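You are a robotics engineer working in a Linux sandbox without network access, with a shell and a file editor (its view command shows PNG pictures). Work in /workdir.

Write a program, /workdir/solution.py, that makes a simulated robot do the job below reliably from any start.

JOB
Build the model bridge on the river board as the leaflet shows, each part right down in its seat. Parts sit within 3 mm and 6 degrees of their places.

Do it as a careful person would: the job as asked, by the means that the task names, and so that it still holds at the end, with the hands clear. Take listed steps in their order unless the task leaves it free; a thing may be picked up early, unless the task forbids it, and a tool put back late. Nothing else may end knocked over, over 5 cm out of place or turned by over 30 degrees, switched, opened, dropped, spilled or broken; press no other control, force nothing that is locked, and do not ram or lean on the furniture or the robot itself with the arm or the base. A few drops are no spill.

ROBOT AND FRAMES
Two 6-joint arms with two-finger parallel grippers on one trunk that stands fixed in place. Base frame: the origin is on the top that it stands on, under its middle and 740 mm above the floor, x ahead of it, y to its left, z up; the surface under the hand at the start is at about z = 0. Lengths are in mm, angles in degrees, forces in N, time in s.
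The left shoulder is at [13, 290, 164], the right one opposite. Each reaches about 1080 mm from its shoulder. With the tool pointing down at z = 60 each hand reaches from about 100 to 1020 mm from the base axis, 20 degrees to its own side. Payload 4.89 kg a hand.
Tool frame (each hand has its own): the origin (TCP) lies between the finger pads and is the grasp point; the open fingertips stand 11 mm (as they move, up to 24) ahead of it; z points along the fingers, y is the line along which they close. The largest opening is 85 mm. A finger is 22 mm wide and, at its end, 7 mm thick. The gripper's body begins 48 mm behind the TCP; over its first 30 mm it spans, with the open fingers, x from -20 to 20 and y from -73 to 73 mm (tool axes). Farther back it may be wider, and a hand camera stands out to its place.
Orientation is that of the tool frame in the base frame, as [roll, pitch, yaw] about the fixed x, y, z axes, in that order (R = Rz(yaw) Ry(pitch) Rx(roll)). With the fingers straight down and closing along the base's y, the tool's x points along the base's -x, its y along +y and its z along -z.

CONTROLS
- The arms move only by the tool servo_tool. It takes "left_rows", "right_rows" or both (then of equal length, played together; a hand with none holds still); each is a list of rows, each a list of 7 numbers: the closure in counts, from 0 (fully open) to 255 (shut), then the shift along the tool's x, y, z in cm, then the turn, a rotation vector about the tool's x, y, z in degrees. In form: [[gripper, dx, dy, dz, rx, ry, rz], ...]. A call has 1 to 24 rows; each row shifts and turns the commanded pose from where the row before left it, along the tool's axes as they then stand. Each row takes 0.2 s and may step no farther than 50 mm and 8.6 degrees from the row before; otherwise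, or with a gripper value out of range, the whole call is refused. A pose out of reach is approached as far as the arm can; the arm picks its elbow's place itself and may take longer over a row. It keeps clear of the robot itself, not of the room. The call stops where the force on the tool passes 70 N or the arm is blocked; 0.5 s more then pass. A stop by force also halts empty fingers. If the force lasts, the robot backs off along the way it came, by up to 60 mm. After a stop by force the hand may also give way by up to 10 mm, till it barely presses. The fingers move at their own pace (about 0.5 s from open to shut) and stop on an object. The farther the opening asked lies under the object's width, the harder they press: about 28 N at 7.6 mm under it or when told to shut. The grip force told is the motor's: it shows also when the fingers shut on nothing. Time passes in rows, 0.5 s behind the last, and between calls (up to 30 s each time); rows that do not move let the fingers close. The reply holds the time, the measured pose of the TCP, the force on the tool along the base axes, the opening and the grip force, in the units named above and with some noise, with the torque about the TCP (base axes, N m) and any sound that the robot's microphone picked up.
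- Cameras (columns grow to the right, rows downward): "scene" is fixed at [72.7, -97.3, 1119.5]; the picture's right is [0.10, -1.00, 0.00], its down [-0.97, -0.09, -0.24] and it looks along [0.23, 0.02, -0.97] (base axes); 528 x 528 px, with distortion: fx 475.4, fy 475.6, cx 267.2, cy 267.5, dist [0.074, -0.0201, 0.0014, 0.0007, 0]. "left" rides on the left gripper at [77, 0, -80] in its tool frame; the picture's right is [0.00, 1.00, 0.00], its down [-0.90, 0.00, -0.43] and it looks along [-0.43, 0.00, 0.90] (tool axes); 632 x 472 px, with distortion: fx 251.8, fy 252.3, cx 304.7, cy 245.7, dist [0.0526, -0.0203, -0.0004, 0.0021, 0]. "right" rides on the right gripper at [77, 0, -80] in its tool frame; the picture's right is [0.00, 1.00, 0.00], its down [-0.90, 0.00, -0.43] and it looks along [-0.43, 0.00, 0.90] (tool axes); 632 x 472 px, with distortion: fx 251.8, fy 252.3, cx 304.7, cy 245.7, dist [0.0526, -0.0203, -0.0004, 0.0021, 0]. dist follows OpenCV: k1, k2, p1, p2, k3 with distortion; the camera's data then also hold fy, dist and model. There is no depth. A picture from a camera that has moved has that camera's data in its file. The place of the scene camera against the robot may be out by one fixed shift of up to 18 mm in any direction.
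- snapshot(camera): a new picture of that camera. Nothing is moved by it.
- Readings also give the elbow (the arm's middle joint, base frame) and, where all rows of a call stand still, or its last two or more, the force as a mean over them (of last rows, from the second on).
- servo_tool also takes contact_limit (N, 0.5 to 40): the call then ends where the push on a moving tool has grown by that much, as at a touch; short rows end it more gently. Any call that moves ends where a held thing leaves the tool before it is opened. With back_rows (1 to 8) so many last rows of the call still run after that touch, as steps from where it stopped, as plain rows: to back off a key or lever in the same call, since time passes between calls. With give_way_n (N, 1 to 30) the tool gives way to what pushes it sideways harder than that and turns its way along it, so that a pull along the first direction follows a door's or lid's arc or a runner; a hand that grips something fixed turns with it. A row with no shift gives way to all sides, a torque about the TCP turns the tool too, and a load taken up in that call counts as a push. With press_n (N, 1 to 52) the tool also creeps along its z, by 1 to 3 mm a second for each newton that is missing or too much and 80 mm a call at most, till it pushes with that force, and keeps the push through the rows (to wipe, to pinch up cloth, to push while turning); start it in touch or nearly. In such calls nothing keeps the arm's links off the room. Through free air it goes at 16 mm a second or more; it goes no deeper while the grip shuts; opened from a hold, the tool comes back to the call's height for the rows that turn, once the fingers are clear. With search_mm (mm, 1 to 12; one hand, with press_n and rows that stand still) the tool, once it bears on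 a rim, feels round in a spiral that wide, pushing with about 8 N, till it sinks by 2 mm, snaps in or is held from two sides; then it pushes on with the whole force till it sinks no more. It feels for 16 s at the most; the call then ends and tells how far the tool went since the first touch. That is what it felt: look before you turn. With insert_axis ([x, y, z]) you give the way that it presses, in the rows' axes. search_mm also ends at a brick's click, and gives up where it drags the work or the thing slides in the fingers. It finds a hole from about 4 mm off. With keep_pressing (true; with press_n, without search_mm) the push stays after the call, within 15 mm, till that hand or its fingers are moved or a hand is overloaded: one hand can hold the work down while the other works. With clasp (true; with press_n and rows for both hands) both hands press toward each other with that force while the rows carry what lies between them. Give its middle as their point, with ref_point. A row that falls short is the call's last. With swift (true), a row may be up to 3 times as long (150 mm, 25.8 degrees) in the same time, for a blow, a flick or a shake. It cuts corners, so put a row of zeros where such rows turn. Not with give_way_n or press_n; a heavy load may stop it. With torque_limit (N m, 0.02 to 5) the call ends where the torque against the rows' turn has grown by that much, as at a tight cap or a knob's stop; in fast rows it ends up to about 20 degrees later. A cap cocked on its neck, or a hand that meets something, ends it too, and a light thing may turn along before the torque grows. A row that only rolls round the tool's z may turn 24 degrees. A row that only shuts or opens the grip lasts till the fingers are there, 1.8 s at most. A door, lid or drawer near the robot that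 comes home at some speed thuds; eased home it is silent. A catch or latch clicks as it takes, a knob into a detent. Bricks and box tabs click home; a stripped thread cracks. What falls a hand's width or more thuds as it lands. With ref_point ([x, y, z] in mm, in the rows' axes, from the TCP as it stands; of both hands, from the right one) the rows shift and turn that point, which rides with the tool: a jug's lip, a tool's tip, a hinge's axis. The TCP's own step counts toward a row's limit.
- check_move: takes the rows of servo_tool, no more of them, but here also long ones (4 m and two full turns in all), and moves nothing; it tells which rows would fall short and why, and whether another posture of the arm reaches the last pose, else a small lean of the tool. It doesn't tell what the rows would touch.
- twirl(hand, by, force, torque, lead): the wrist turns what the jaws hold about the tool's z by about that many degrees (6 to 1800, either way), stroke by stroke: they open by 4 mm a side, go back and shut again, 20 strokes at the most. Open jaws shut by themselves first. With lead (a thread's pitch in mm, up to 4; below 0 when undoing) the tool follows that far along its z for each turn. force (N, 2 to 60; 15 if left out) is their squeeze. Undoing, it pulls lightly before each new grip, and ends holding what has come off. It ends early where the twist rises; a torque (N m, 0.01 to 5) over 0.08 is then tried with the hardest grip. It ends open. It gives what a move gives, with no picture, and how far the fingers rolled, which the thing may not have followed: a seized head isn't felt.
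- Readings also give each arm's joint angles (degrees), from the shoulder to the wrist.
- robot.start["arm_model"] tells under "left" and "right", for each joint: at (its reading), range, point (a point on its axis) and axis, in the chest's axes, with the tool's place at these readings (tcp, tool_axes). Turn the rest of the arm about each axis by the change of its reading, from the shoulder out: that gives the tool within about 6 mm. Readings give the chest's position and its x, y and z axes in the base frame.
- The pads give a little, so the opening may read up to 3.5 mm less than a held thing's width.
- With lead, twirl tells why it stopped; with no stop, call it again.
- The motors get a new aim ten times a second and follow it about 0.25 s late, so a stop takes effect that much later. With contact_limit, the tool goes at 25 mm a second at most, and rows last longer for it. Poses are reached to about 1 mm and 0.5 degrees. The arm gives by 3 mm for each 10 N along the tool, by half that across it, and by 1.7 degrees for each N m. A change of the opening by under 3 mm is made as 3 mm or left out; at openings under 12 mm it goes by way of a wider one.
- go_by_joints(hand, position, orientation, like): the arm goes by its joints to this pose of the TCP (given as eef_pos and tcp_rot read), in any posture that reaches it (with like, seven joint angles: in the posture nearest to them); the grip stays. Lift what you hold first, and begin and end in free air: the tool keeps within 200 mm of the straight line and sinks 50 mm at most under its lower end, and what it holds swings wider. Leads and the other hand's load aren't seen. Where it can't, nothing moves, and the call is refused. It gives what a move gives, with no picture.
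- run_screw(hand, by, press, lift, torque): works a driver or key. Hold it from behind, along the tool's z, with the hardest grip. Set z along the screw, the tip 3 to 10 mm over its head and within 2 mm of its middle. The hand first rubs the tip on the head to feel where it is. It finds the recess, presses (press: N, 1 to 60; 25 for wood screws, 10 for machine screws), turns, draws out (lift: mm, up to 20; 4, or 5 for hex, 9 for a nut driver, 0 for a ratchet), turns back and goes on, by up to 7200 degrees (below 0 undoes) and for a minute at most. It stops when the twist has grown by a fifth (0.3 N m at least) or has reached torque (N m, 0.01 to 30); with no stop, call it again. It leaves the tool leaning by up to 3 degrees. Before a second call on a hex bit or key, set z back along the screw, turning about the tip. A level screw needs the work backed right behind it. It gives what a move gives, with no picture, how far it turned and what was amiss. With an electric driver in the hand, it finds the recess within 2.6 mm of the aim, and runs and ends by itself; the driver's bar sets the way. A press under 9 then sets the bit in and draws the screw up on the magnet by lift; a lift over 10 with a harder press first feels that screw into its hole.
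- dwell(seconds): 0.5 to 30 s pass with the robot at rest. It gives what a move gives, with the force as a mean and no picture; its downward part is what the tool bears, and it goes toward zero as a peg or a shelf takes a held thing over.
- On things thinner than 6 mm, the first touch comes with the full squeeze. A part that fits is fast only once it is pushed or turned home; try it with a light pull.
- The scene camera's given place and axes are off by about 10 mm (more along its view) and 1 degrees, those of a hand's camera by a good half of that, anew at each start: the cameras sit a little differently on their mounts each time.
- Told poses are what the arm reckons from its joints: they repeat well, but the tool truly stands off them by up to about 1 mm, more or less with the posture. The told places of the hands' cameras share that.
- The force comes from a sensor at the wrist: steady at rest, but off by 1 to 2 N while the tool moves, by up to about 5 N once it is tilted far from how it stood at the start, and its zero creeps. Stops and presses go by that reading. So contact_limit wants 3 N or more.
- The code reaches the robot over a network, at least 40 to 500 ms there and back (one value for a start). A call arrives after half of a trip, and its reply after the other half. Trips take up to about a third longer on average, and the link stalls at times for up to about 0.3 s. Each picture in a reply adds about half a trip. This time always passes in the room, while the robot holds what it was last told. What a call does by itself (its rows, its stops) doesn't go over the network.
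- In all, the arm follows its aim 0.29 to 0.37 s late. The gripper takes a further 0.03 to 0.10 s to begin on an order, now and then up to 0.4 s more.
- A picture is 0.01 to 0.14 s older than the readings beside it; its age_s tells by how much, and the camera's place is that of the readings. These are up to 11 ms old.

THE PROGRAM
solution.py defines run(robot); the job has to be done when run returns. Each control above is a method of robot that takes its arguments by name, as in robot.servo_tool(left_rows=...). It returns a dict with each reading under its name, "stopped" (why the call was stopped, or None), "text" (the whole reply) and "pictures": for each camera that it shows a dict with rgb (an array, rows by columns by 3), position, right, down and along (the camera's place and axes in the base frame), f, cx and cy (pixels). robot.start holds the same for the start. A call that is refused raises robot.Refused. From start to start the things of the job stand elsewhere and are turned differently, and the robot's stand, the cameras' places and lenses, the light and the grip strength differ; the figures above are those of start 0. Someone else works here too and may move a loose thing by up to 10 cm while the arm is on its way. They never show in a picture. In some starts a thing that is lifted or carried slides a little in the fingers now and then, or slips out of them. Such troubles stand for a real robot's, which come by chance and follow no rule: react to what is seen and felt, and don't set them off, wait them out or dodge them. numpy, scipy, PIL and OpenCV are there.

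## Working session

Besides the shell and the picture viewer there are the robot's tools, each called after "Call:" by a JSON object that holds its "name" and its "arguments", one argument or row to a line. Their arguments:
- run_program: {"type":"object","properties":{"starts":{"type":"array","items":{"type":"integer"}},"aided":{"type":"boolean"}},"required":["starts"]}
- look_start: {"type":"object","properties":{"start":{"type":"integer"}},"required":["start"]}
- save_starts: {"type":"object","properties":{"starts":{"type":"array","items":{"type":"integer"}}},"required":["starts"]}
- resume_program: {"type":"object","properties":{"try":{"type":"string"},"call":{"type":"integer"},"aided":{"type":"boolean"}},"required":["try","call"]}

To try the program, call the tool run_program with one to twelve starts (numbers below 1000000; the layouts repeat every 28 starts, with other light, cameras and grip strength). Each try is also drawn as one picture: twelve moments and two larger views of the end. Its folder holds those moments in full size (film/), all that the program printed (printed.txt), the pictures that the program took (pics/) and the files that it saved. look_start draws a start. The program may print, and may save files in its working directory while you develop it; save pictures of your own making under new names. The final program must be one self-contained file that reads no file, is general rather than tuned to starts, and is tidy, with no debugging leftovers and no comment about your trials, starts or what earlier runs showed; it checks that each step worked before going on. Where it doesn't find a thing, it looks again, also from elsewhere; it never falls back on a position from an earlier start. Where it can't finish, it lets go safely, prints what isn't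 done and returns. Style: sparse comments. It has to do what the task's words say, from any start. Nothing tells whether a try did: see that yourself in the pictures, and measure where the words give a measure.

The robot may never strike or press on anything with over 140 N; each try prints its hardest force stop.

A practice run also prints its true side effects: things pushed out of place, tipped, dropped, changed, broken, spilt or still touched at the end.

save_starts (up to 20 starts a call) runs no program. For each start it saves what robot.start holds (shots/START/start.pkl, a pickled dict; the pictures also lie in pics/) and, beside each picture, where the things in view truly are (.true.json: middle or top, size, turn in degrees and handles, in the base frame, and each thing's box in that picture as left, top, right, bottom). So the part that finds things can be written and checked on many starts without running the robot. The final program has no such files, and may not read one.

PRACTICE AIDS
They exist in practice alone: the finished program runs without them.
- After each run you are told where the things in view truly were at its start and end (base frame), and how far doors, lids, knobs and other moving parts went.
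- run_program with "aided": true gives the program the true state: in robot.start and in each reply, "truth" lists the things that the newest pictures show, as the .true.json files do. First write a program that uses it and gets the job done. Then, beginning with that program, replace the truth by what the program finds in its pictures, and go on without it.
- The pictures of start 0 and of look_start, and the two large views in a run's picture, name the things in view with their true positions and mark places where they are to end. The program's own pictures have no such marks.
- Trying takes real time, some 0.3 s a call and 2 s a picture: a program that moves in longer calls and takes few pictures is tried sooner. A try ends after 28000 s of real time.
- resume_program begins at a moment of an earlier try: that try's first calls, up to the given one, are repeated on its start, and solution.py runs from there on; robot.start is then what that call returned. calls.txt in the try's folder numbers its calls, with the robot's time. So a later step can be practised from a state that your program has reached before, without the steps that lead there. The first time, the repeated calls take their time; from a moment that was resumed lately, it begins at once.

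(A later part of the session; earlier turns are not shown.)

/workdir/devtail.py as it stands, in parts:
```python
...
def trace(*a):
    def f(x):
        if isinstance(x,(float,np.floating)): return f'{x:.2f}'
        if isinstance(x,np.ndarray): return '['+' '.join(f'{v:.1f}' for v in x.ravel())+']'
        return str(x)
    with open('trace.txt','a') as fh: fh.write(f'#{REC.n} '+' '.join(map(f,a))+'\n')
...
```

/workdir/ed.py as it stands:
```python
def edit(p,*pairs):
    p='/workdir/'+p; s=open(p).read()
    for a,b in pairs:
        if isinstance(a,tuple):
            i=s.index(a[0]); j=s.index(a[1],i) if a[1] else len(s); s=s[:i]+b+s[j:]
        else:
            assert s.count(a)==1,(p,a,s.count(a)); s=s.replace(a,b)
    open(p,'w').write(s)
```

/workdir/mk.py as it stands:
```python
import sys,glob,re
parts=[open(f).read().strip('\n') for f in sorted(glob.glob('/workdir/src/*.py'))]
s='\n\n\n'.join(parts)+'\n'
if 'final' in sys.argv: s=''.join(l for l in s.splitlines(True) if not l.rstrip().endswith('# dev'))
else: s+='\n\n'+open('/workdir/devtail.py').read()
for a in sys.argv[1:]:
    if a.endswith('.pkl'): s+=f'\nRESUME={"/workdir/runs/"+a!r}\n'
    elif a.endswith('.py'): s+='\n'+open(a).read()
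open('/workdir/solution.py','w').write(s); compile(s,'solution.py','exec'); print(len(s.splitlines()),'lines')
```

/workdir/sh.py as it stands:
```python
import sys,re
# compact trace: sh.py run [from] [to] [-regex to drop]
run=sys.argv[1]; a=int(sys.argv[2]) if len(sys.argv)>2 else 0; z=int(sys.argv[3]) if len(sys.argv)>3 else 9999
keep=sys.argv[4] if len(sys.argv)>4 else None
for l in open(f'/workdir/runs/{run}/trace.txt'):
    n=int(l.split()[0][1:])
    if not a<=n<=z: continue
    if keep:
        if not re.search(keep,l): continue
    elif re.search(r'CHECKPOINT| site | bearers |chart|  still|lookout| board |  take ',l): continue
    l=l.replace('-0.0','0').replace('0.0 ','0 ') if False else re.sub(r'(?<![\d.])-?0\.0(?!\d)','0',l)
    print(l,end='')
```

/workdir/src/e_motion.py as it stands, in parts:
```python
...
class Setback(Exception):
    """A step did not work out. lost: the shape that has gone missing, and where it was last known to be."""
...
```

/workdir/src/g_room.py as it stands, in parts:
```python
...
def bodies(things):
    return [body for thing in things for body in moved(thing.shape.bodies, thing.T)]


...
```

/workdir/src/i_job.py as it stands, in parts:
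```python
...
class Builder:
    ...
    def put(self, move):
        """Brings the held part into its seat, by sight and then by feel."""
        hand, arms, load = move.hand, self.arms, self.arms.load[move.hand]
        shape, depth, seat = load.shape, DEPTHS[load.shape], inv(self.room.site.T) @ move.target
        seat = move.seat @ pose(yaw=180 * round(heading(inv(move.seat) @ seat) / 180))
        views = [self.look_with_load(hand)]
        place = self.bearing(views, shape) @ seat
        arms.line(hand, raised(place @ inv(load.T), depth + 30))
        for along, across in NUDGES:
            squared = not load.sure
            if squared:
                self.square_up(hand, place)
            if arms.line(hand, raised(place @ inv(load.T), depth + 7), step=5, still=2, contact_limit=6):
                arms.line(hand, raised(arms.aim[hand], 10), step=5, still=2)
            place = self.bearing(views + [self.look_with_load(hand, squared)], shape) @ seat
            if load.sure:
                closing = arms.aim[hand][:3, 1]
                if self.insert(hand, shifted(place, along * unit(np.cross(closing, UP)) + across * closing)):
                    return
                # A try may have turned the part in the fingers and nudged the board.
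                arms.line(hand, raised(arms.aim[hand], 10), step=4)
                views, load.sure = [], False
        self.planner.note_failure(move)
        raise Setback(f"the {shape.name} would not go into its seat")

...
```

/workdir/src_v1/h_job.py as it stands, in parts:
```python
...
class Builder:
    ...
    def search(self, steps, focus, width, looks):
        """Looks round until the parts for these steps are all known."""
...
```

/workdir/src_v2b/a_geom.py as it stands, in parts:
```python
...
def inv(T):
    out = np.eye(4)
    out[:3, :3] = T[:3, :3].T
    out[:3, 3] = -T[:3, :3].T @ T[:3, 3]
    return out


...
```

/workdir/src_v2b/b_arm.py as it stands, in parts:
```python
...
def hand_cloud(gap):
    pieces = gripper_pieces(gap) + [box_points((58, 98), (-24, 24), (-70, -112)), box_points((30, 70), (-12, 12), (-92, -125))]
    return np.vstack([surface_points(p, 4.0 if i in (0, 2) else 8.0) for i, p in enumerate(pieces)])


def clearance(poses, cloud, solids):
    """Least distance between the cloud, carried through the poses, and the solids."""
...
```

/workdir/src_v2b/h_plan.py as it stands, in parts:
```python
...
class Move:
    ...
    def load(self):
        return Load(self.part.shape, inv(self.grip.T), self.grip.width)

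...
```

```bash
cd /workdir && python sh.py 019_start5 0 260 'slide|RESULT|SETB|felt|held|site|rise|SEAT' | cut -c1-150
```

```text
#14  held 210 0.59 41.27 [0 0.6 0.5 0.5 0 0.3] 0.61 44.53 [0.1 0.4 0.6 0.1 -0.4 0.2]
#14  site 65 0.86 [-0.5 0 0.5 -0.1 0.4 0.2]
#17  held 210 0.60 41.96 [-0.1 0.1 0.1 0.3 0 0.1] 0.63 43.13 [0.4 -0.1 -0.2 -0.2 -0.9 -0.1]
#17  site 128 0.81 [0.1 0.2 -0.9 0.1 -0.1 -0.2]
#20  slide [-0.9 1.7 4.5 -6.2 -4.3 -0.1] [8.2 -1.7 1.6] False
#22 RESULT 0 0 0 True [-1.4 1.5 -0.9 0.3 -0.1 0]
#26  felt [0 -0.5 -1.5 0 0.3 0] [-0.8 3.3 12.7]
#29  held 210 0.58 39.12 [0 -0.1 -0.3 0.4 0 -0.1] 0.58 39.12 [0 -0.1 -0.3 0.4 0 -0.1]
#29  site 65 0.73 [-2.0 0.7 -0.6 0 0.2 -0.2]
#32  slide [-0.4 1.7 5.5 -6.2 -4.3 0.1] [7.5 -1.4 1.2] False
#34 RESULT 0 -1.50 0 True [-0.6 0 -0.4 0.5 -0.1 0.1]
#38  felt [-0.2 -1.1 -0.9 -0.2 0.2 0.1] [-1.1 2.5 13.4]
#41  held 210 0.59 40.76 [-0.5 -0.2 0.8 -0.2 0 -0.2] 0.56 37.41 [0.3 -0.1 0.1 0.1 0 -0.2]
#41  site 58 0.84 [-0.9 -0.3 1.2 -0.1 -0.2 0]
#44  slide [-2.0 1.1 6.4 -6.1 -3.8 -0.1] [3.3 -3.0 2.1] False
#46 RESULT 1.50 0 0 True [0.1 1.0 -0.1 0.2 0 -0.1]
#50  felt [0 -0.2 -1.8 0.2 0.1 -0.1] [-1.2 2.4 12.9]
#53  held 210 0.57 38.63 [0.2 0 0.1 -0.2 0 0] 0.57 38.86 [0.2 0 0.1 -0.2 0 0]
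#53  site 58 0.85 [0.2 0.5 0 0 0 -0.1]
#56  slide [-1.4 0.8 5.3 -6.3 -4.1 -0.3] [5.6 -3.5 1.8] False
#58 RESULT 0 1.50 0 True [-1.0 2.5 0.1 0.3 -0.1 -0.1]
#62  felt [-0.2 -0.1 -0.9 -0.2 0.2 -0.1] [-0.9 2.8 13.2]
#65  held 192 0.55 32.26 [0.2 0 0.2 0.2 0 0.1] 0.60 39.31 [1.1 0.2 -0.5 0.3 0 0.2]
#65  site 60 0.78 [-0.8 1.1 -0.3 0 0 -0.4]
#68  slide [-0.9 1.2 5.5 -6.4 -3.9 0] [7.5 -2.9 2.5] False
#70 RESULT -1.50 0 0 True [-2.5 1.5 1.1 0.1 0.1 -0.1]
#74  felt [0.1 -0.7 -0.3 0.1 0 -0.1] [-0.6 3.5 12.8]
#77  held 192 0.59 37.61 [1.1 0.1 -0.3 0.2 0 0] 0.59 38.69 [1.2 0.3 -0.6 0.5 0 0.1]
#77  site 65 0.74 [-1.7 0.8 -0.9 0 0.2 -0.2]
#80  slide [-1.1 0.4 4.4 -6.2 -4.3 0] [7.2 -2.6 2.0] False
#82 RESULT 0 0 2 False [-0.7 0.8 2.5 0.3 2.0 0.1]
#86  felt [0.1 -0.9 -0.5 0.1 0.3 0.1] [-0.3 3.8 13.0]
#89  held 191 0.59 38.62 [0.3 0.2 -0.1 0.3 0 0.2] 0.59 37.56 [0.3 0.3 -0.1 0.4 0 0.2]
#89  site 60 0.78 [-0.9 0.1 0.8 0 -0.1 0]
#92  slide [-0.7 1.4 7.0 -6.2 -4.2 0] [7.3 -2.7 1.1] False
#94 RESULT 0 0 -2 True [-1.5 1.4 1.6 0.5 -1.9 -0.2]
#99  felt [-0.5 -0.6 -3.0 -0.2 0.1 -0.1] [-0.6 1.3 15.8]
#102  held 188 0.59 37.71 [0.7 0.1 -0.2 0.2 0 0] 0.59 37.12 [0.9 0.2 -0.3 0.4 0 0.1]
#102  site 66 0.73 [-1.3 0.5 -0.9 0 0.2 -0.1]
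#105  slide [-1.2 1.4 7.9 -6.1 -4.0 -0.2] [6.8 -2.0 2.6] False
#107 RESULT -1 1 2 False [-2.1 2.4 5.7 0.5 1.9 -0.2]
#111  felt [0.5 -1.0 -0.1 -0.2 0.2 -0.2] [-0.9 3.8 13.7]
#114  held 188 0.53 30.33 [0 0.4 0.3 0.8 0 0.4] 0.53 29.52 [0.1 0.5 0.2 0.9 0 0.4]
#114  site 58 0.79 [-1.9 0.9 1.1 0 -0.2 -0.2]
#117  slide [-0.7 1.8 8.2 -6.2 -4.3 0.3] [5.7 -2.8 3.1] False
#119 RESULT 1 -1 -2 False [0.2 0.4 5.0 0.4 -1.8 -0.2]
#123  felt [-0.4 -1.6 -0.8 0.1 -0.2 0.3] [-0.3 1.1 13.0]
#126  held 186 0.62 41.01 [0.4 0.4 -0.4 0.6 0 0.2] 0.62 41.29 [0.5 0.4 -0.4 0.6 0 0.3]
#126  site 57 0.84 [0 0.2 0 0 0 -0.1]
#129  slide [-0.6 0.9 8.8 -6.6 -4.2 0.2] [6.8 -3.4 2.4] False
#131 RESULT -2.30 0 0 False [-3.0 0.6 6.0 0 -0.2 -0.2]
#135  felt [0.3 -0.2 -0.2 0.4 0.2 0.3] [-0.7 3.5 13.8]
#138  held 186 0.60 38.27 [-0.1 0.5 -0.2 0.9 0 0.5] 0.60 38.28 [-0.1 0.5 -0.2 0.9 0 0.5]
#138  site 63 0.70 [-2.8 1.1 -1.1 0 0.3 -0.3]
#141  slide [-2.0 1.4 9.3 -6.4 -3.8 0.2] [3.2 -2.1 3.1] False
#143 RESULT 2.30 0 0 False [0.6 1.0 7.0 -0.1 -0.1 0.3]
#147  felt [1.0 -0.8 0.6 0.3 0 -0.2] [-0.9 2.8 14.1]
#150  held 187 0.63 42.88 [0.1 0.2 0.3 0.4 0 0.1] 0.63 43.15 [0.1 0.3 0.4 0.5 0 0.2]
#150  site 56 0.83 [0.1 0.2 1.2 0 -0.3 0]
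#153  slide [-0.4 1.3 8.9 -6.2 -4.4 0.2] [6.2 -1.9 2.6] False
#155 RESULT 0 0 0 False [-0.8 1.1 6.4 0.2 0 -0.1]
#157  held 187 0.65 44.75 [-0.1 0.2 0.1 0.3 0 0.2] 0.68 48.53 [0.1 0.2 0.1 0.4 -0.7 0.2]
#157  site 56 0.84 [-0.2 -0.1 -0.2 0 0 -0.1]
#161  felt [-0.1 0.1 0.2 0.3 0 0.2] [-1.2 2.4 15.0]
#164  held 187 0.68 48.81 [0.1 0.1 0.2 0.2 0 0] 0.68 48.90 [0.1 0.1 0.2 0.2 0 0]
#164  site 112 0.82 [0 0.1 0.1 0 0 0]
#167  slide [-0.3 1.4 9.1 -6.5 -4.2 0.1] [5.9 -2.6 2.4] False
#173  felt [0.1 -0.4 0.5 0.4 -0.1 0] [-1.5 4.3 15.5]
#176  held 187 0.67 48.07 [0.1 0 0.4 0.1 0 0] 0.67 48.16 [0.1 0 0.4 0.1 0 0]
#176  site 56 0.84 [-0.1 0.4 0 0 0 0]
#179  slide [-0.5 1.0 9.2 -6.6 -4.2 0] [7.2 -2.5 3.1] False
#185  felt [0.3 -0.8 0.4 0 0.1 0.3] [0.2 1.1 14.4]
#188  held 187 0.68 48.96 [0 0 0.4 0 0 0] 0.68 48.96 [0 0 0.4 0 0 0]
#188  site 56 0.85 [-0.5 -0.3 0.1 0 0 -0.2]
#191  slide [-1.2 1.5 9.3 -6.6 -3.9 0.3] [2.8 -3.3 2.6] False
#197  felt [0.8 0 0.2 0.3 -0.1 -0.3] [-0.8 1.1 14.1]
#200  held 187 0.67 47.91 [0 0 0.3 0 0 0.1] 0.67 48.14 [-0.1 0.2 0.4 0.3 0 0.2]
#200  site 56 0.84 [0.1 0.2 -0.2 0 0 0]
#203  slide [0.5 1.7 9.7 -6.7 -4.3 0.3] [6.7 -2.3 1.9] False
#209  felt [0.1 -0.6 0.6 0.4 0.1 0.2] [-1.1 3.2 14.5]
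#212  held 187 0.67 48.24 [0 0 0.5 0 0 0] 0.67 48.21 [0 0 0.5 0 0 0]
#212  site 56 0.83 [-0.7 0.5 0.1 0 0 -0.1]
#215  slide [-1.7 2.5 9.7 -7.0 -3.9 -0.2] [5.0 -2.2 1.1] False
#221  felt [0.6 -0.4 0.7 0 0 0] [-1.3 4.3 14.0]
#224  held 187 0.67 47.99 [0 0 0.6 0 0 0] 0.67 48.15 [0 0 0.6 0 0 0]
#224  site 56 0.79 [-1.2 1.6 -0.1 0 0 -0.4]
#227  slide [-0.5 1.6 9.0 -6.9 -4.1 -0.1] [6.4 -3.0 3.9] False
```

```bash
cd /workdir && python - <<'E'
from ed import edit
edit('src/i_job.py',
("""            if load.sure:
                closing = arms.aim[hand][:3, 1]
""","""            if load.sure:
                if clearance(place @ inv(load.T), hand_cloud(load.width), bodies([self.room.site])) < 0:
                    raise Setback(f"the {shape.name} has slid too far up between the pads")
                closing = arms.aim[hand][:3, 1]
"""))
E
python mk.py; cat > res.py <<'E'
import sys,glob,re
for d in sorted(glob.glob(f'/workdir/runs/{sys.argv[1]}_*'),key=lambda d:int(d.split('start')[-1])):
    L=open(d+'/trace.txt').read().splitlines()
    c=lambda p:sum(bool(re.search(p,l)) for l in L)
    rise={}
    for l in L:
        w=l.split()
        if w[1]=='rise': rise[w[2]]=max(rise.get(w[2],-9),float(w[3]))
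    print(d.split('/')[-1],'calls',L[-1].split()[0],'moves',c(' move '),'press',c(' press '),'felt',c(' felt '),'stop',c('STOP'),'rise',rise)
    for l in L:
        if 'SETBACK' in l: print('    ',l[:130])
E
```

```text
2185 lines
```

Call:
{"name": "run_program", "arguments": {
  "starts": [28,31,32,33,34,35,36,38,39,40]
}}

```text
start 28: the program ran to its end; ended at 564 s after 342 calls; force stops 0; side effects: none; picture: runs/020_start28/film.png
truly, at the start (base frame, mm): river board middle [198.0, 80.0, 10.0], turned 75.0 degrees; bridge pier middle [454.0, 220.0, 23.0], turned -143.0 degrees; road ramp middle [203.0, -286.0, 24.0], turned 10.0 degrees; bridge pier middle [461.0, 316.0, 23.0], turned -171.0 degrees; road ramp middle [365.0, -448.0, 24.0], turned 16.0 degrees; road deck middle [290.0, 424.0, 7.0], turned -31.0 degrees; bridge truss middle [410.0, -4.0, 48.0], turned -113.0 degrees; bridge truss middle [451.0, -21.0, 48.0], turned -113.0 degrees; cross beam middle [446.0, 116.0, 10.0], turned -127.0 degrees; cross beam middle [450.0, -378.0, 10.0], turned -112.0 degrees; cross beam middle [488.0, -232.0, 10.0], turned -99.0 degrees; leaflet middle [615.0, 5.0, 133.0], turned -89.0 degrees; truss holder middle [430.0, -13.0, 13.0], turned -113.0 degrees
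truly, at the end (base frame, mm): river board middle [199.0, 81.0, 10.0], turned 74.0 degrees; bridge pier middle [175.0, -4.0, 37.0], turned -106.0 degrees; road ramp middle [241.0, 234.0, 38.0], turned -105.0 degrees; bridge pier middle [222.0, 165.0, 37.0], turned -105.0 degrees; road ramp middle [156.0, -74.0, 38.0], turned 74.0 degrees; road deck middle [199.0, 80.0, 55.0], turned -105.0 degrees; bridge truss middle [220.0, 74.0, 89.0], turned -106.0 degrees; bridge truss middle [178.0, 86.0, 89.0], turned -105.0 degrees; cross beam middle [210.0, 120.0, 122.0], turned -105.0 degrees; cross beam middle [187.0, 40.0, 122.0], turned -106.0 degrees; cross beam middle [199.0, 80.0, 122.0], turned -105.0 degrees; truss holder middle [430.0, -13.0, 13.0], turned -113.0 degrees; leaflet middle [615.0, 5.0, 133.0], turned -89.0 degrees
the ramp slipped out of the right hand
The bridge is built.

start 31: the program ran to its end; ended at 474 s after 291 calls; force stops 0; side effects: none; picture: runs/020_start31/film.png
truly, at the start (base frame, mm): river board middle [189.0, 3.0, 10.0], turned -85.0 degrees; road ramp middle [411.0, -296.0, 24.0], turned 17.0 degrees; bridge pier middle [240.0, 352.0, 23.0], turned -123.0 degrees; road ramp middle [327.0, -454.0, 24.0], turned -171.0 degrees; road deck middle [461.0, 329.0, 7.0], turned 13.0 degrees; bridge truss middle [307.0, 47.0, 48.0], turned -85.0 degrees; bridge truss middle [351.0, 50.0, 48.0], turned -85.0 degrees; cross beam middle [328.0, -234.0, 10.0], turned 92.0 degrees; cross beam middle [373.0, -112.0, 10.0], turned -24.0 degrees; cross beam middle [316.0, -184.0, 10.0], turned -107.0 degrees; leaflet middle [561.0, 18.0, 133.0], turned -89.0 degrees; truss holder middle [329.0, 49.0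, 13.0], turned -85.0 degrees
truly, at the end (base frame, mm): river board middle [189.0, 1.0, 10.0], turned -85.0 degrees; bridge pier middle [196.0, -86.0, 37.0], turned -85.0 degrees; road ramp middle [203.0, -158.0, 38.0], turned 95.0 degrees; bridge pier middle [181.0, 89.0, 37.0], turned -85.0 degrees; road ramp middle [176.0, 161.0, 38.0], turned -85.0 degrees; road deck middle [189.0, 2.0, 55.0], turned 95.0 degrees; bridge truss middle [167.0, 0.0, 89.0], turned -85.0 degrees; bridge truss middle [211.0, 4.0, 89.0], turned -85.0 degrees; cross beam middle [192.0, -40.0, 122.0], turned 95.0 degrees; cross beam middle [185.0, 44.0, 122.0], turned -85.0 degrees; cross beam middle [189.0, 2.0, 122.0], turned -85.0 degrees; truss holder middle [329.0, 49.0, 13.0], turned -85.0 degrees; leaflet middle [561.0, 18.0, 133.0], turned -89.0 degrees
The bridge is built.

start 32: the program ran to its end; ended at 638 s after 394 calls; force stops 0; side effects: none; picture: runs/020_start32/film.png
truly, at the start (base frame, mm): river board middle [198.0, -32.0, 10.0], turned -87.0 degrees; bridge pier middle [375.0, 240.0, 23.0], turned 160.0 degrees; road ramp middle [446.0, -395.0, 24.0], turned 125.0 degrees; bridge pier middle [449.0, 330.0, 23.0], turned -65.0 degrees; road ramp middle [322.0, -338.0, 24.0], turned 176.0 degrees; road deck middle [229.0, 450.0, 7.0], turned -10.0 degrees; bridge truss middle [381.0, 17.0, 48.0], turned -69.0 degrees; bridge truss middle [422.0, 33.0, 48.0], turned -69.0 degrees; cross beam middle [343.0, 144.0, 10.0], turned -153.0 degrees; cross beam middle [301.0, -240.0, 10.0], turned -160.0 degrees; cross beam middle [418.0, -117.0, 10.0], turned 176.0 degrees; leaflet middle [596.0, 41.0, 133.0], turned -91.0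 degrees; truss holder middle [401.0, 25.0, 13.0], turned -69.0 degrees
truly, at the end (base frame, mm): river board middle [197.0, -33.0, 10.0], turned -87.0 degrees; bridge pier middle [195.0, 36.0, 32.0], turned 93.0 degrees; road ramp middle [205.0, -192.0, 38.0], turned 93.0 degrees; bridge pier middle [201.0, -121.0, 37.0], turned -87.0 degrees; road ramp middle [190.0, 126.0, 38.0], turned -88.0 degrees; road deck middle [196.0, -34.0, 53.0], turned 93.0 degrees; bridge truss middle [218.0, -32.0, 87.0], turned -87.0 degrees; bridge truss middle [174.0, -34.0, 87.0], turned -87.0 degrees; cross beam middle [194.0, 10.0, 119.0], turned -87.0 degrees; cross beam middle [199.0, -74.0, 121.0], turned -87.0 degrees; cross beam middle [196.0, -32.0, 120.0], turned 93.0 degrees; truss holder middle [401.0, 25.0, 13.0], turned -69.0 degrees; antler piece middle [315.0, 549.0, 56.0], turned -90.0 degrees; slotted holder middle [315.0, 625.0, 13.0], turned -90.0 degrees; leaflet middle [596.0, 41.0, 133.0], turned -91.0 degrees
the deck slipped out of the left hand
the board is not where it was
the board is not where it was
the ramp slipped out of the left hand
The bridge is built.

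start 33: the program ran to its end; ended at 578 s after 311 calls; force stops 0; side effects: none; picture: runs/020_start33/film.png
truly, at the start (base frame, mm): river board middle [140.0, 68.0, 10.0], turned -91.0 degrees; bridge pier middle [307.0, 236.0, 23.0], turned 21.0 degrees; road ramp middle [221.0, -219.0, 24.0], turned -8.0 degrees; road ramp middle [350.0, -345.0, 24.0], turned -122.0 degrees; road deck middle [218.0, 410.0, 7.0], turned -43.0 degrees; bridge truss middle [264.0, 65.0, 48.0], turned -110.0 degrees; bridge truss middle [306.0, 50.0, 48.0], turned -110.0 degrees; cross beam middle [244.0, 239.0, 10.0], turned 49.0 degrees; cross beam middle [376.0, -234.0, 10.0], turned -92.0 degrees; leaflet middle [457.0, 51.0, 133.0], turned -90.0 degrees; truss holder middle [285.0, 57.0, 13.0], turned -110.0 degrees
truly, at the end (base frame, mm): river board middle [140.0, 67.0, 10.0], turned -91.0 degrees; bridge pier middle [142.0, 154.0, 37.0], turned 89.0 degrees; road ramp middle [138.0, -93.0, 38.0], turned 89.0 degrees; bridge pier middle [139.0, -22.0, 37.0], turned 89.0 degrees; road ramp middle [142.0, 226.0, 38.0], turned -91.0 degrees; road deck middle [140.0, 66.0, 55.0], turned 89.0 degrees; bridge truss middle [162.0, 65.0, 89.0], turned -91.0 degrees; bridge truss middle [118.0, 66.0, 89.0], turned -91.0 degrees; cross beam middle [141.0, 107.0, 122.0], turned 89.0 degrees; cross beam middle [140.0, 65.0, 122.0], turned 89.0 degrees; cross beam middle [140.0, 24.0, 122.0], turned -91.0 degrees; truss holder middle [285.0, 57.0, 13.0], turned -110.0 degrees; leaflet middle [457.0, 51.0, 133.0], turned -90.0 degrees
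a beam does not seem to be in its seat
The bridge is built.

start 34: the program ran to its end; ended at 435 s after 267 calls; force stops 0; side effects: none; picture: runs/020_start34/film.png
truly, at the start (base frame, mm): river board middle [240.0, 14.0, 10.0], turned -84.0 degrees; bridge pier middle [455.0, 230.0, 23.0], turned 22.0 degrees; road ramp middle [390.0, -265.0, 24.0], turned -33.0 degrees; bridge pier middle [384.0, 195.0, 23.0], turned -38.0 degrees; road ramp middle [256.0, -320.0, 24.0], turned -7.0 degrees; road deck middle [232.0, 404.0, 7.0], turned 148.0 degrees; bridge truss middle [409.0, -64.0, 48.0], turned -75.0 degrees; bridge truss middle [451.0, -52.0, 48.0], turned -75.0 degrees; cross beam middle [506.0, -329.0, 10.0], turned 50.0 degrees; cross beam middle [396.0, -170.0, 10.0], turned 87.0 degrees; cross beam middle [535.0, -239.0, 10.0], turned 123.0 degrees; leaflet middle [613.0, 79.0, 133.0], turned -91.0 degrees; truss holder middle [430.0, -58.0, 13.0], turned -75.0 degrees
truly, at the end (base frame, mm): river board middle [239.0, 14.0, 10.0], turned -85.0 degrees; bridge pier middle [248.0, -73.0, 37.0], turned 95.0 degrees; road ramp middle [225.0, 173.0, 38.0], turned -84.0 degrees; bridge pier middle [232.0, 102.0, 37.0], turned -85.0 degrees; road ramp middle [254.0, -145.0, 38.0], turned 96.0 degrees; road deck middle [240.0, 14.0, 55.0], turned 95.0 degrees; bridge truss middle [218.0, 12.0, 89.0], turned -85.0 degrees; bridge truss middle [262.0, 17.0, 89.0], turned -85.0 degrees; cross beam middle [244.0, -27.0, 122.0], turned 96.0 degrees; cross beam middle [240.0, 15.0, 122.0], turned 95.0 degrees; cross beam middle [236.0, 56.0, 122.0], turned 95.0 degrees; truss holder middle [429.0, -58.0, 13.0],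 turned -75.0 degrees; leaflet middle [613.0, 79.0, 133.0], turned -91.0 degrees
The bridge is built.

start 35: the program ran to its end; ended at 461 s after 378 calls; force stops 0; side effects: none; picture: runs/020_start35/film.png
truly, at the start (base frame, mm): river board middle [259.0, -13.0, 10.0], turned 88.0 degrees; bridge pier middle [149.0, 277.0, 23.0], turned 1.0 degrees; road ramp middle [498.0, -286.0, 24.0], turned -109.0 degrees; bridge pier middle [285.0, 257.0, 23.0], turned -112.0 degrees; road ramp middle [202.0, -368.0, 24.0], turned -103.0 degrees; road deck middle [242.0, 430.0, 7.0], turned -11.0 degrees; bridge truss middle [377.0, 78.0, 48.0], turned -88.0 degrees; bridge truss middle [421.0, 79.0, 48.0], turned -88.0 degrees; cross beam middle [430.0, -209.0, 10.0], turned 15.0 degrees; cross beam middle [415.0, -351.0, 10.0], turned 14.0 degrees; cross beam middle [410.0, -76.0, 10.0], turned -160.0 degrees; leaflet middle [604.0, 20.0, 133.0], turned -90.0 degrees; truss holder middle [399.0, 79.0, 13.0], turned -88.0 degrees
truly, at the end (base frame, mm): river board middle [259.0, -13.0, 10.0], turned 88.0 degrees; road ramp middle [253.0, -173.0, 38.0], turned 88.0 degrees; bridge pier middle [261.0, 75.0, 37.0], turned -92.0 degrees; road ramp middle [202.0, -368.0, 24.0], turned -103.0 degrees; road deck middle [259.0, -12.0, 55.0], turned -91.0 degrees; bridge truss middle [237.0, -12.0, 89.0], turned -91.0 degrees; bridge truss middle [281.0, -13.0, 89.0], turned -91.0 degrees; cross beam middle [259.0, -13.0, 122.0], turned 89.0 degrees; cross beam middle [257.0, -54.0, 122.0], turned 89.0 degrees; cross beam middle [260.0, 30.0, 122.0], turned -91.0 degrees
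the left hand was stopped: it fell short
the left hand found no way to the ramp
the left hand found no way to the ramp
the left hand found no way to the ramp
the left hand found no way to the ramp
the left hand found no way to the ramp
the left hand found no way to the ramp
the left hand found no way to the ramp
the left hand found no way to the ramp
the left hand found no way to the ramp
the left hand found no way to the ramp
the left hand found no way to the ramp
Not in place: 1 x ramp

start 36: the program ran to its end; ended at 505 s after 280 calls; force stops 0; side effects: none; picture: runs/020_start36/film.png
truly, at the start (base frame, mm): river board middle [270.0, 62.0, 10.0], turned -93.0 degrees; bridge pier middle [437.0, 184.0, 23.0], turned 163.0 degrees; road ramp middle [359.0, -237.0, 24.0], turned -161.0 degrees; bridge pier middle [51.0, 183.0, 23.0], turned 147.0 degrees; road ramp middle [199.0, -280.0, 24.0], turned -3.0 degrees; road deck middle [372.0, 359.0, 7.0], turned 1.0 degrees; bridge truss middle [392.0, 28.0, 48.0], turned -94.0 degrees; bridge truss middle [436.0, 24.0, 48.0], turned -94.0 degrees; cross beam middle [496.0, -344.0, 10.0], turned -142.0 degrees; cross beam middle [434.0, -114.0, 10.0], turned -104.0 degrees; cross beam middle [500.0, -249.0, 10.0], turned 103.0 degrees; leaflet middle [594.0, 38.0, 133.0], turned -93.0 degrees; truss holder middle [414.0, 26.0, 13.0], turned -94.0 degrees
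truly, at the end (base frame, mm): river board middle [270.0, 61.0, 10.0], turned -93.0 degrees; bridge pier middle [276.0, 149.0, 37.0], turned 87.0 degrees; road ramp middle [261.0, -98.0, 38.0], turned 87.0 degrees; bridge pier middle [266.0, -26.0, 37.0], turned 87.0 degrees; road ramp middle [280.0, 221.0, 38.0], turned -93.0 degrees; road deck middle [271.0, 61.0, 55.0], turned 87.0 degrees; bridge truss middle [249.0, 63.0, 89.0], turned -93.0 degrees; bridge truss middle [293.0, 60.0, 89.0], turned -93.0 degrees; cross beam middle [269.0, 20.0, 122.0], turned -94.0 degrees; cross beam middle [274.0, 103.0, 122.0], turned -94.0 degrees; cross beam middle [271.0, 61.0, 122.0], turned 86.0 degrees; truss holder middle [414.0, 26.0, 13.0], turned -94.0 degrees; leaflet middle [594.0, 38.0, 133.0], turned -93.0 degrees
The bridge is built.

start 38: the program ran to its end; ended at 520 s after 317 calls; force stops 0; side effects: none; picture: runs/020_start38/film.png
truly, at the start (base frame, mm): river board middle [183.0, -11.0, 10.0], turned -91.0 degrees; bridge pier middle [318.0, 187.0, 23.0], turned 100.0 degrees; road ramp middle [339.0, -204.0, 24.0], turned 168.0 degrees; bridge pier middle [302.0, 121.0, 23.0], turned -73.0 degrees; road ramp middle [352.0, -431.0, 24.0], turned 101.0 degrees; road deck middle [333.0, 344.0, 7.0], turned -110.0 degrees; bridge truss middle [290.0, -55.0, 48.0], turned -97.0 degrees; bridge truss middle [334.0, -60.0, 48.0], turned -97.0 degrees; cross beam middle [317.0, -284.0, 10.0], turned 13.0 degrees; cross beam middle [458.0, -313.0, 10.0], turned -23.0 degrees; leaflet middle [555.0, -44.0, 133.0], turned -88.0 degrees; truss holder middle [312.0, -58.0, 13.0], turned -97.0 degrees
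truly, at the end (base frame, mm): river board middle [183.0, -11.0, 10.0], turned -91.0 degrees; bridge pier middle [184.0, 78.0, 37.0], turned 89.0 degrees; road ramp middle [186.0, 149.0, 38.0], turned -91.0 degrees; bridge pier middle [181.0, -98.0, 37.0], turned -91.0 degrees; road ramp middle [179.0, -170.0, 38.0], turned 89.0 degrees; road deck middle [182.0, -10.0, 55.0], turned -91.0 degrees; bridge truss middle [160.0, -9.0, 89.0], turned -91.0 degrees; bridge truss middle [204.0, -10.0, 89.0], turned -91.0 degrees; cross beam middle [183.0, 33.0, 122.0], turned 89.0 degrees; cross beam middle [181.0, -51.0, 122.0], turned 89.0 degrees; cross beam middle [182.0, -9.0, 122.0], turned -91.0 degrees; truss holder middle [312.0, -58.0, 13.0], turned -97.0 degrees; leaflet middle [555.0, -44.0, 133.0], turned -88.0 degrees
the pier is no longer where it was
the deck slipped out of the left hand
The bridge is built.

start 39: the program ran to its end; ended at 577 s after 325 calls; force stops 0; side effects: none; picture: runs/020_start39/film.png
truly, at the start (base frame, mm): river board middle [200.0, -15.0, 10.0], turned -89.0 degrees; bridge pier middle [361.0, 167.0, 23.0], turned 22.0 degrees; road ramp middle [189.0, -310.0, 24.0], turned -170.0 degrees; bridge pier middle [226.0, 282.0, 23.0], turned -50.0 degrees; road ramp middle [289.0, -453.0, 24.0], turned 159.0 degrees; road deck middle [274.0, 365.0, 7.0], turned 3.0 degrees; bridge truss middle [303.0, -24.0, 48.0], turned -83.0 degrees; bridge truss middle [347.0, -19.0, 48.0], turned -83.0 degrees; cross beam middle [504.0, -241.0, 10.0], turned 89.0 degrees; cross beam middle [372.0, -362.0, 10.0], turned 160.0 degrees; cross beam middle [361.0, -147.0, 10.0], turned 52.0 degrees; leaflet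 middle [557.0, 30.0, 133.0], turned -91.0 degrees; truss holder middle [325.0, -21.0, 13.0], turned -83.0 degrees
truly, at the end (base frame, mm): river board middle [200.0, -15.0, 10.0], turned -89.0 degrees; bridge pier middle [200.0, 73.0, 37.0], turned 90.0 degrees; road ramp middle [189.0, -310.0, 24.0], turned -170.0 degrees; bridge pier middle [202.0, -102.0, 37.0], turned -89.0 degrees; road ramp middle [289.0, -453.0, 24.0], turned 159.0 degrees; road deck middle [201.0, -14.0, 55.0], turned 90.0 degrees; bridge truss middle [303.0, -24.0, 48.0], turned -83.0 degrees; bridge truss middle [347.0, -19.0, 48.0], turned -83.0 degrees; cross beam middle [504.0, -241.0, 10.0], turned 89.0 degrees; cross beam middle [372.0, -362.0, 10.0], turned 160.0 degrees; cross beam middle [361.0, -147.0, 10.0], turned 52.0 degrees; truss holder middle [325.0, -21.0, 13.0], turned -83.0 degrees; leaflet middle [557.0, 30.0, 133.0], turned -91.0 degrees
the board is not where it was
the board is not where it was
the board is not where it was
the board is not where it was
the board is not where it was
the board is not where it was
the board is not where it was
the board is not where it was
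the board is not where it was
the board is not where it was
the board is not where it was
the board is not where it was
Not in place: 1 x deck, 2 x truss, 3 x beam, 2 x ramp

start 40: the program ran to its end; ended at 563 s after 275 calls; force stops 0; side effects: none; picture: runs/020_start40/film.png
truly, at the start (base frame, mm): river board middle [275.0, -30.0, 10.0], turned -90.0 degrees; bridge pier middle [236.0, 278.0, 23.0], turned 167.0 degrees; road ramp middle [92.0, -197.0, 24.0], turned -17.0 degrees; bridge pier middle [441.0, 111.0, 23.0], turned -32.0 degrees; road ramp middle [415.0, -186.0, 24.0], turned 148.0 degrees; road deck middle [405.0, 354.0, 7.0], turned -58.0 degrees; bridge truss middle [413.0, -26.0, 48.0], turned -93.0 degrees; bridge truss middle [457.0, -29.0, 48.0], turned -93.0 degrees; cross beam middle [178.0, 53.0, 10.0], turned -34.0 degrees; cross beam middle [322.0, -388.0, 10.0], turned 17.0 degrees; cross beam middle [528.0, -317.0, 10.0], turned -130.0 degrees; leaflet middle [600.0, -34.0, 133.0], turned -89.0 degrees; truss holder middle [435.0, -27.0, 13.0], turned -93.0 degrees
truly, at the end (base frame, mm): river board middle [275.0, -30.0, 10.0], turned -90.0 degrees; bridge pier middle [274.0, -117.0, 37.0], turned 90.0 degrees; road ramp middle [276.0, 130.0, 38.0], turned -90.0 degrees; bridge pier middle [275.0, 58.0, 37.0], turned -90.0 degrees; road ramp middle [274.0, -189.0, 38.0], turned 90.0 degrees; road deck middle [274.0, -30.0, 55.0], turned -90.0 degrees; bridge truss middle [296.0, -30.0, 89.0], turned -90.0 degrees; bridge truss middle [252.0, -29.0, 89.0], turned -90.0 degrees; cross beam middle [275.0, 12.0, 122.0], turned -91.0 degrees; cross beam middle [274.0, -71.0, 122.0],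 turned 89.0 degrees; cross beam middle [274.0, -29.0, 122.0], turned -91.0 degrees; truss holder middle [435.0, -27.0, 13.0], turned -94.0 degrees; antler piece middle [315.0, 499.0, 56.0], turned -90.0 degrees; leaflet middle [600.0, -34.0, 133.0], turned -89.0 degrees; moose scarf middle [315.0, 613.0, 43.0], turned -90.0 degrees; slotted holder middle [315.0, 575.0, 13.0], turned -90.0 degrees
The bridge is built.
```

```bash
cd /workdir; python res.py 020 | cut -c1-170 | uniq; python sh.py 020_start32 30 175 '^(?!.*(CHECKP|chart|lookout|  take|found|still))' | cut -c1-170
```

```text
020_start28 calls #341 moves 11 press 13 felt 6 stop 1 rise {'pier': 1.48, 'deck': 0.21, 'truss': 0.35, 'beam': 1.29, 'ramp': 2.35}
     #297 SETBACK the ramp slipped out of the right hand 492.20 [360.2 -439.4 49.4]
020_start31 calls #290 moves 10 press 12 felt 3 stop 0 rise {'pier': 0.29, 'deck': 0.32, 'truss': 0.53, 'beam': 2.7, 'ramp': 2.11}
020_start32 calls #393 moves 14 press 13 felt 3 stop 2 rise {'pier': 1.34, 'deck': 2.33, 'truss': 1.47, 'beam': 0.57, 'ramp': 2.51}
     #89 SETBACK the deck slipped out of the left hand 133.50 [232.4 372.2 58.1]
     #119 SETBACK the board is not where it was 186.30 None
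     #139 SETBACK the board is not where it was 219.80 None
     #344 SETBACK the ramp slipped out of the left hand 555.30 [320.9 -337.1 122.7]
020_start33 calls #310 moves 15 press 10 felt 1 stop 0 rise {'pier': 0.65, 'deck': 0.31, 'truss': 2.12, 'beam': 1.62, 'ramp': 1.97}
     #187 SETBACK a beam does not seem to be in its seat 336.40 [140.0 25.7 122.0]
020_start34 calls #266 moves 10 press 10 felt 2 stop 0 rise {'pier': 1.5, 'deck': 0.24, 'truss': 2.64, 'beam': 1.29, 'ramp': 1.49}
020_start35 calls #376 moves 21 press 9 felt 2 stop 0 rise {'pier': 0.89, 'deck': 0.39, 'truss': 0.49, 'beam': 0.28, 'ramp': 0.98}
     #244 SETBACK the left hand was stopped: it fell short 423.90 None
     #256 SETBACK the left hand found no way to the ramp 423.90 None
     #268 SETBACK the left hand found no way to the ramp 423.90 None
     #280 SETBACK the left hand found no way to the ramp 423.90 None
     #292 SETBACK the left hand found no way to the ramp 423.90 None
     #304 SETBACK the left hand found no way to the ramp 423.90 None
     #316 SETBACK the left hand found no way to the ramp 423.90 None
     #328 SETBACK the left hand found no way to the ramp 423.90 None
     #340 SETBACK the left hand found no way to the ramp 423.90 None
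     #352 SETBACK the left hand found no way to the ramp 423.90 None
     #364 SETBACK the left hand found no way to the ramp 423.90 None
     #376 SETBACK the left hand found no way to the ramp 423.90 None
020_start36 calls #279 moves 10 press 10 felt 2 stop 0 rise {'pier': 1.0, 'deck': 0.29, 'truss': 0.74, 'beam': 1.74, 'ramp': 2.17}
020_start38 calls #316 moves 12 press 10 felt 3 stop 1 rise {'pier': 0.6, 'deck': 0.15, 'truss': 0.45, 'beam': 2.14, 'ramp': 1.71}
     #64 SETBACK the pier is no longer where it was 93.30 [302.7 119.1 23.5]
     #118 SETBACK the deck slipped out of the left hand 182.70 [309.8 258.1 104.5]
020_start39 calls #322 moves 14 press 2 felt 0 stop 0 rise {'pier': 1.15}
     #95 SETBACK the board is not where it was 159.90 None
     #115 SETBACK the board is not where it was 195.70 None
     #136 SETBACK the board is not where it was 233.30 None
     #156 SETBACK the board is not where it was 268.80 None
     #177 SETBACK the board is not where it was 306.80 None
     #197 SETBACK the board is not where it was 342.70 None
     #217 SETBACK the board is not where it was 377.20 None
     #237 SETBACK the board is not where it was 411.30 None
     #257 SETBACK the board is not where it was 445.10 None
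     #277 SETBACK the board is not where it was 479.30 None
     #297 SETBACK the board is not where it was 513.90 None
     #318 SETBACK the board is not where it was 552.20 None
020_start40 calls #274 moves 10 press 11 felt 1 stop 0 rise {'pier': 1.07, 'deck': 0.25, 'truss': 0.24, 'beam': 0.99, 'ramp': 2.12}
#30 board right 195 0.88 [198.2 -31.7] 92.65 [5.0 -3.7 -0.2 -0.1 0.2 -0.3]
#30 leaflet [596.7 -26.3] 0.70 0.70 1.51
#30 move pier left 1.55 [374.9 239.0 36.4] 249.56 0.13 44 to [194.1 56.2 14.0] True
#35 confirm pier 0.62 0.89 1.00 179 [0.4 -0.9 0.3 -0.2 0.1 0.4]
#38 took False 24.00 [-0.1 -0.3 -0.6 0.2 0.1 0.2] [0.2 -0.2 0.6]
#42  held 158 0.53 23.62 [-0.3 -0.2 0.2 0 0.2 -0.1] 0.55 25.50 [-0.4 -0.7 0.7 -0.4 0.3 -0.1]
#42  site 197 0.81 [-0.9 0.5 0.1 0 0 0]
#45  held 157 0.62 32.01 [-0.1 -0.3 0.1 0 0.1 -0.1] 0.64 34.30 [-0.1 -0.8 0.5 -0.5 0.2 -0.1]
#45  site 382 0.80 [0 0.1 0.3 0.1 0 0]
#47  down [-0.1 -0.5 5.2 0 0.1 -0.1] [0.3 -0.3 0.6] True
#50  press [0.3 -0.7 0.2 -0.3 0.2 -0.1] [1.1 0.4 8.3] False
#53  site 442 0.69 [0.5 0.1 0.1 -0.1 0 0]
#53 SEATED pier 176 0.65 [-0.2 -0.3 0.4 -0.6 0.5 0] 0.64 [-0.3 -1.1 1.4 -1.1 0.6 0] 76.30
#53   rise pier 0.78 -0.02
#53 move pier left 1.96 [449.7 329.6 36.6] 205.39 0.28 44 to [201.6 -120.0 14.5] True
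#56 confirm pier 0.61 0.88 1.00 181 [0.5 0.2 -0.4 -0.2 0.1 -0.2]
#59 took False 24.00 [0.4 -0.2 0.1 -0.1 0.2 0.2] [0.1 -0.6 0.5]
#63  held 166 0.70 42.01 [-0.3 -0.7 0.4 0 -0.2 -0.3] 0.75 47.47 [-0.3 -1.5 1.3 -0.1 -0.2 -0.2]
#63  site 454 0.75 [-0.2 -0.1 -0.1 0.2 0 0.1]
#66  held 172 0.65 37.97 [-0.1 -0.4 0.3 0 0.1 0.1] 0.68 40.90 [-0.1 -0.9 1.0 -0.1 0.2 0.2]
#66  site 647 0.74 [0 -0.1 0.1 -0.1 0 0]
#68  down [-0.1 -0.5 0.6 0.1 -0.2 0.1] [-0.2 0.3 0.9] True
#69  press [-0.4 -0.6 0.3 -0.1 -0.1 0.1] [1.7 1.2 7.1] False
#72  site 511 0.67 [-0.2 -0.3 0 -0.1 -0.1 -0.1]
#72   rise pier 0.26 -0.36
#72 SEATED pier 172 0.63 [0.1 -0.6 1.0 -0.7 -0.3 0.1] 0.64 [0.2 -1.7 2.4 -1.4 -0.5 0.1] 105.00
#72   rise pier 1.34 0.57
#72 move deck left 4.83 [233.5 451.6 24.6] 169.73 19.92 78 to [198.0 -32.6 48.4] True
#81 confirm deck 0.77 0.42 0.75 262 [0.8 2.7 0 -0.3 0 -0.2]
#86 took False 57.90 [-0.9 -0.1 0.1 0.2 0.1 0] [0 -0.2 0.8]
#89 STOP stopped in row 5 (left hand): the held thing left the tool; the commanded pose is now the measured one
#89 SETBACK the deck slipped out of the left hand 133.50 [232.4 372.2 58.1]
#100 examined deck [201.2 458.2 14.0] 2 0.59 0.64 2.00 [233.3 453.8 0.1 -0.5 0.3 -13.5]
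#100 move deck left 10.41 [236.4 453.2 24.1] 346.25 20.29 78 to [198.0 -32.6 48.4] True
#108 confirm deck 0.74 0.32 1.00 326 [0.2 0.1 0.5 0.7 -0.3 0]
#113 took False 57.90 [0 -0.3 0.5 0 0.1 -0.1] [-0.3 -0.4 0.6]
#117  held 276 0.18 -22.02 [0.5 0.1 -0.1 -0.2 -0.4 -0.1] 0.79 79.14 [4.4 0.4 -2.0 0.7 -29.6 0]
#117  site 213 0.34 [-4.5 0.2 0.1 0.1 0 -0.1]
#119 SETBACK the board is not where it was 186.30 None
#123 laid deck [321.3 279.9 0.7 0.1 0.2 -0.2] 0.27
#125 move deck left 1.73 [321.3 279.9 21.4] 359.81 0.00 78 to [197.8 -32.5 47.8] True
#128 confirm deck 0.77 0.84 1.00 330 [-0.2 0.2 0.5 0 0 -0.1]
#133 took False 57.90 [1.1 0.1 -0.3 -0.2 0 0.1] [-0.5 0.1 0.7]
#137  held 310 0.77 94.24 [-0.2 0.4 0.1 -0.2 0.2 -0.1] 0.78 95.93 [-0.2 0.3 0.2 -0.3 0.2 -0.1]
#137  site 141 0.28 [-0.6 -0.3 0.3 0 -0.1 -0.1]
#139 SETBACK the board is not where it was 219.80 None
#143 laid deck [281.1 240.0 0.4 -0.4 -0.1 179.7] -0.05
#145 move deck left 1.66 [281.0 240.0 21.4] 179.72 0.00 78 to [197.8 -32.5 47.8] True
#148 confirm deck 0.75 0.75 1.00 330 [-0.2 -0.1 0.7 0 0.1 0]
#153 took False 57.90 [-0.8 0.2 0 0 0.1 0.1] [-0.2 -0.2 1.0]
#158  held 312 0.79 98.53 [0.4 0.3 0 0.2 -0.1 -0.1] 0.79 98.81 [0.4 0.3 -0.1 0.2 -0.1 -0.1]
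#158  site 124 0.68 [0.5 0.3 0.9 -0.4 0 0]
#158  bearers 78 0.72 [-0.1 0.5 -0.4 -0.2 -0.1 0.1]
#161  held 311 0.77 92.82 [0 0 0 0 0 0] 0.77 92.78 [0 0 0 -0.1 0 0]
#161  site 176 0.70 [0 -0.2 0.4 0.1 0 0]
#161  bearers 78 0.71 [-0.1 0.6 -0.5 -0.2 -0.1 0.1]
#163  down [-0.3 -0.2 -0.6 0.1 0.2 0.1] [0.5 0.4 2.1] False
#164  press [-0.3 -0.6 -1.9 0 0.1 0.1] [1.4 0.7 6.6] False
#167  site 481 0.67 [-0.3 0.1 -1.7 -0.1 -0.2 0]
#167 SEATED deck 330 0.80 [-0.3 0.1 -1.0 0.2 1.8 0.1] 0.80 [-0.3 0.2 -1.0 0.2 1.8 0.1] 268.10
#167   rise deck 2.33 -4.28
#167 move truss right 1.60 [381.4 16.7 81.0] 110.84 0.42 26 to [219.1 -31.5 52.4] True
#172 confirm rack 0.67 0.60 0.91 504 [0.2 -0.5 -0.2 -0.5 0.3 -0.1]
#172  slot 0.76 285 [0.3 -0.5 -0.4 -0.4 -0.1 -0.1]
#175 took False 6.10 [1.1 -0.6 1.6 0 0.1 0] [0.2 -2.2 0.2]
```

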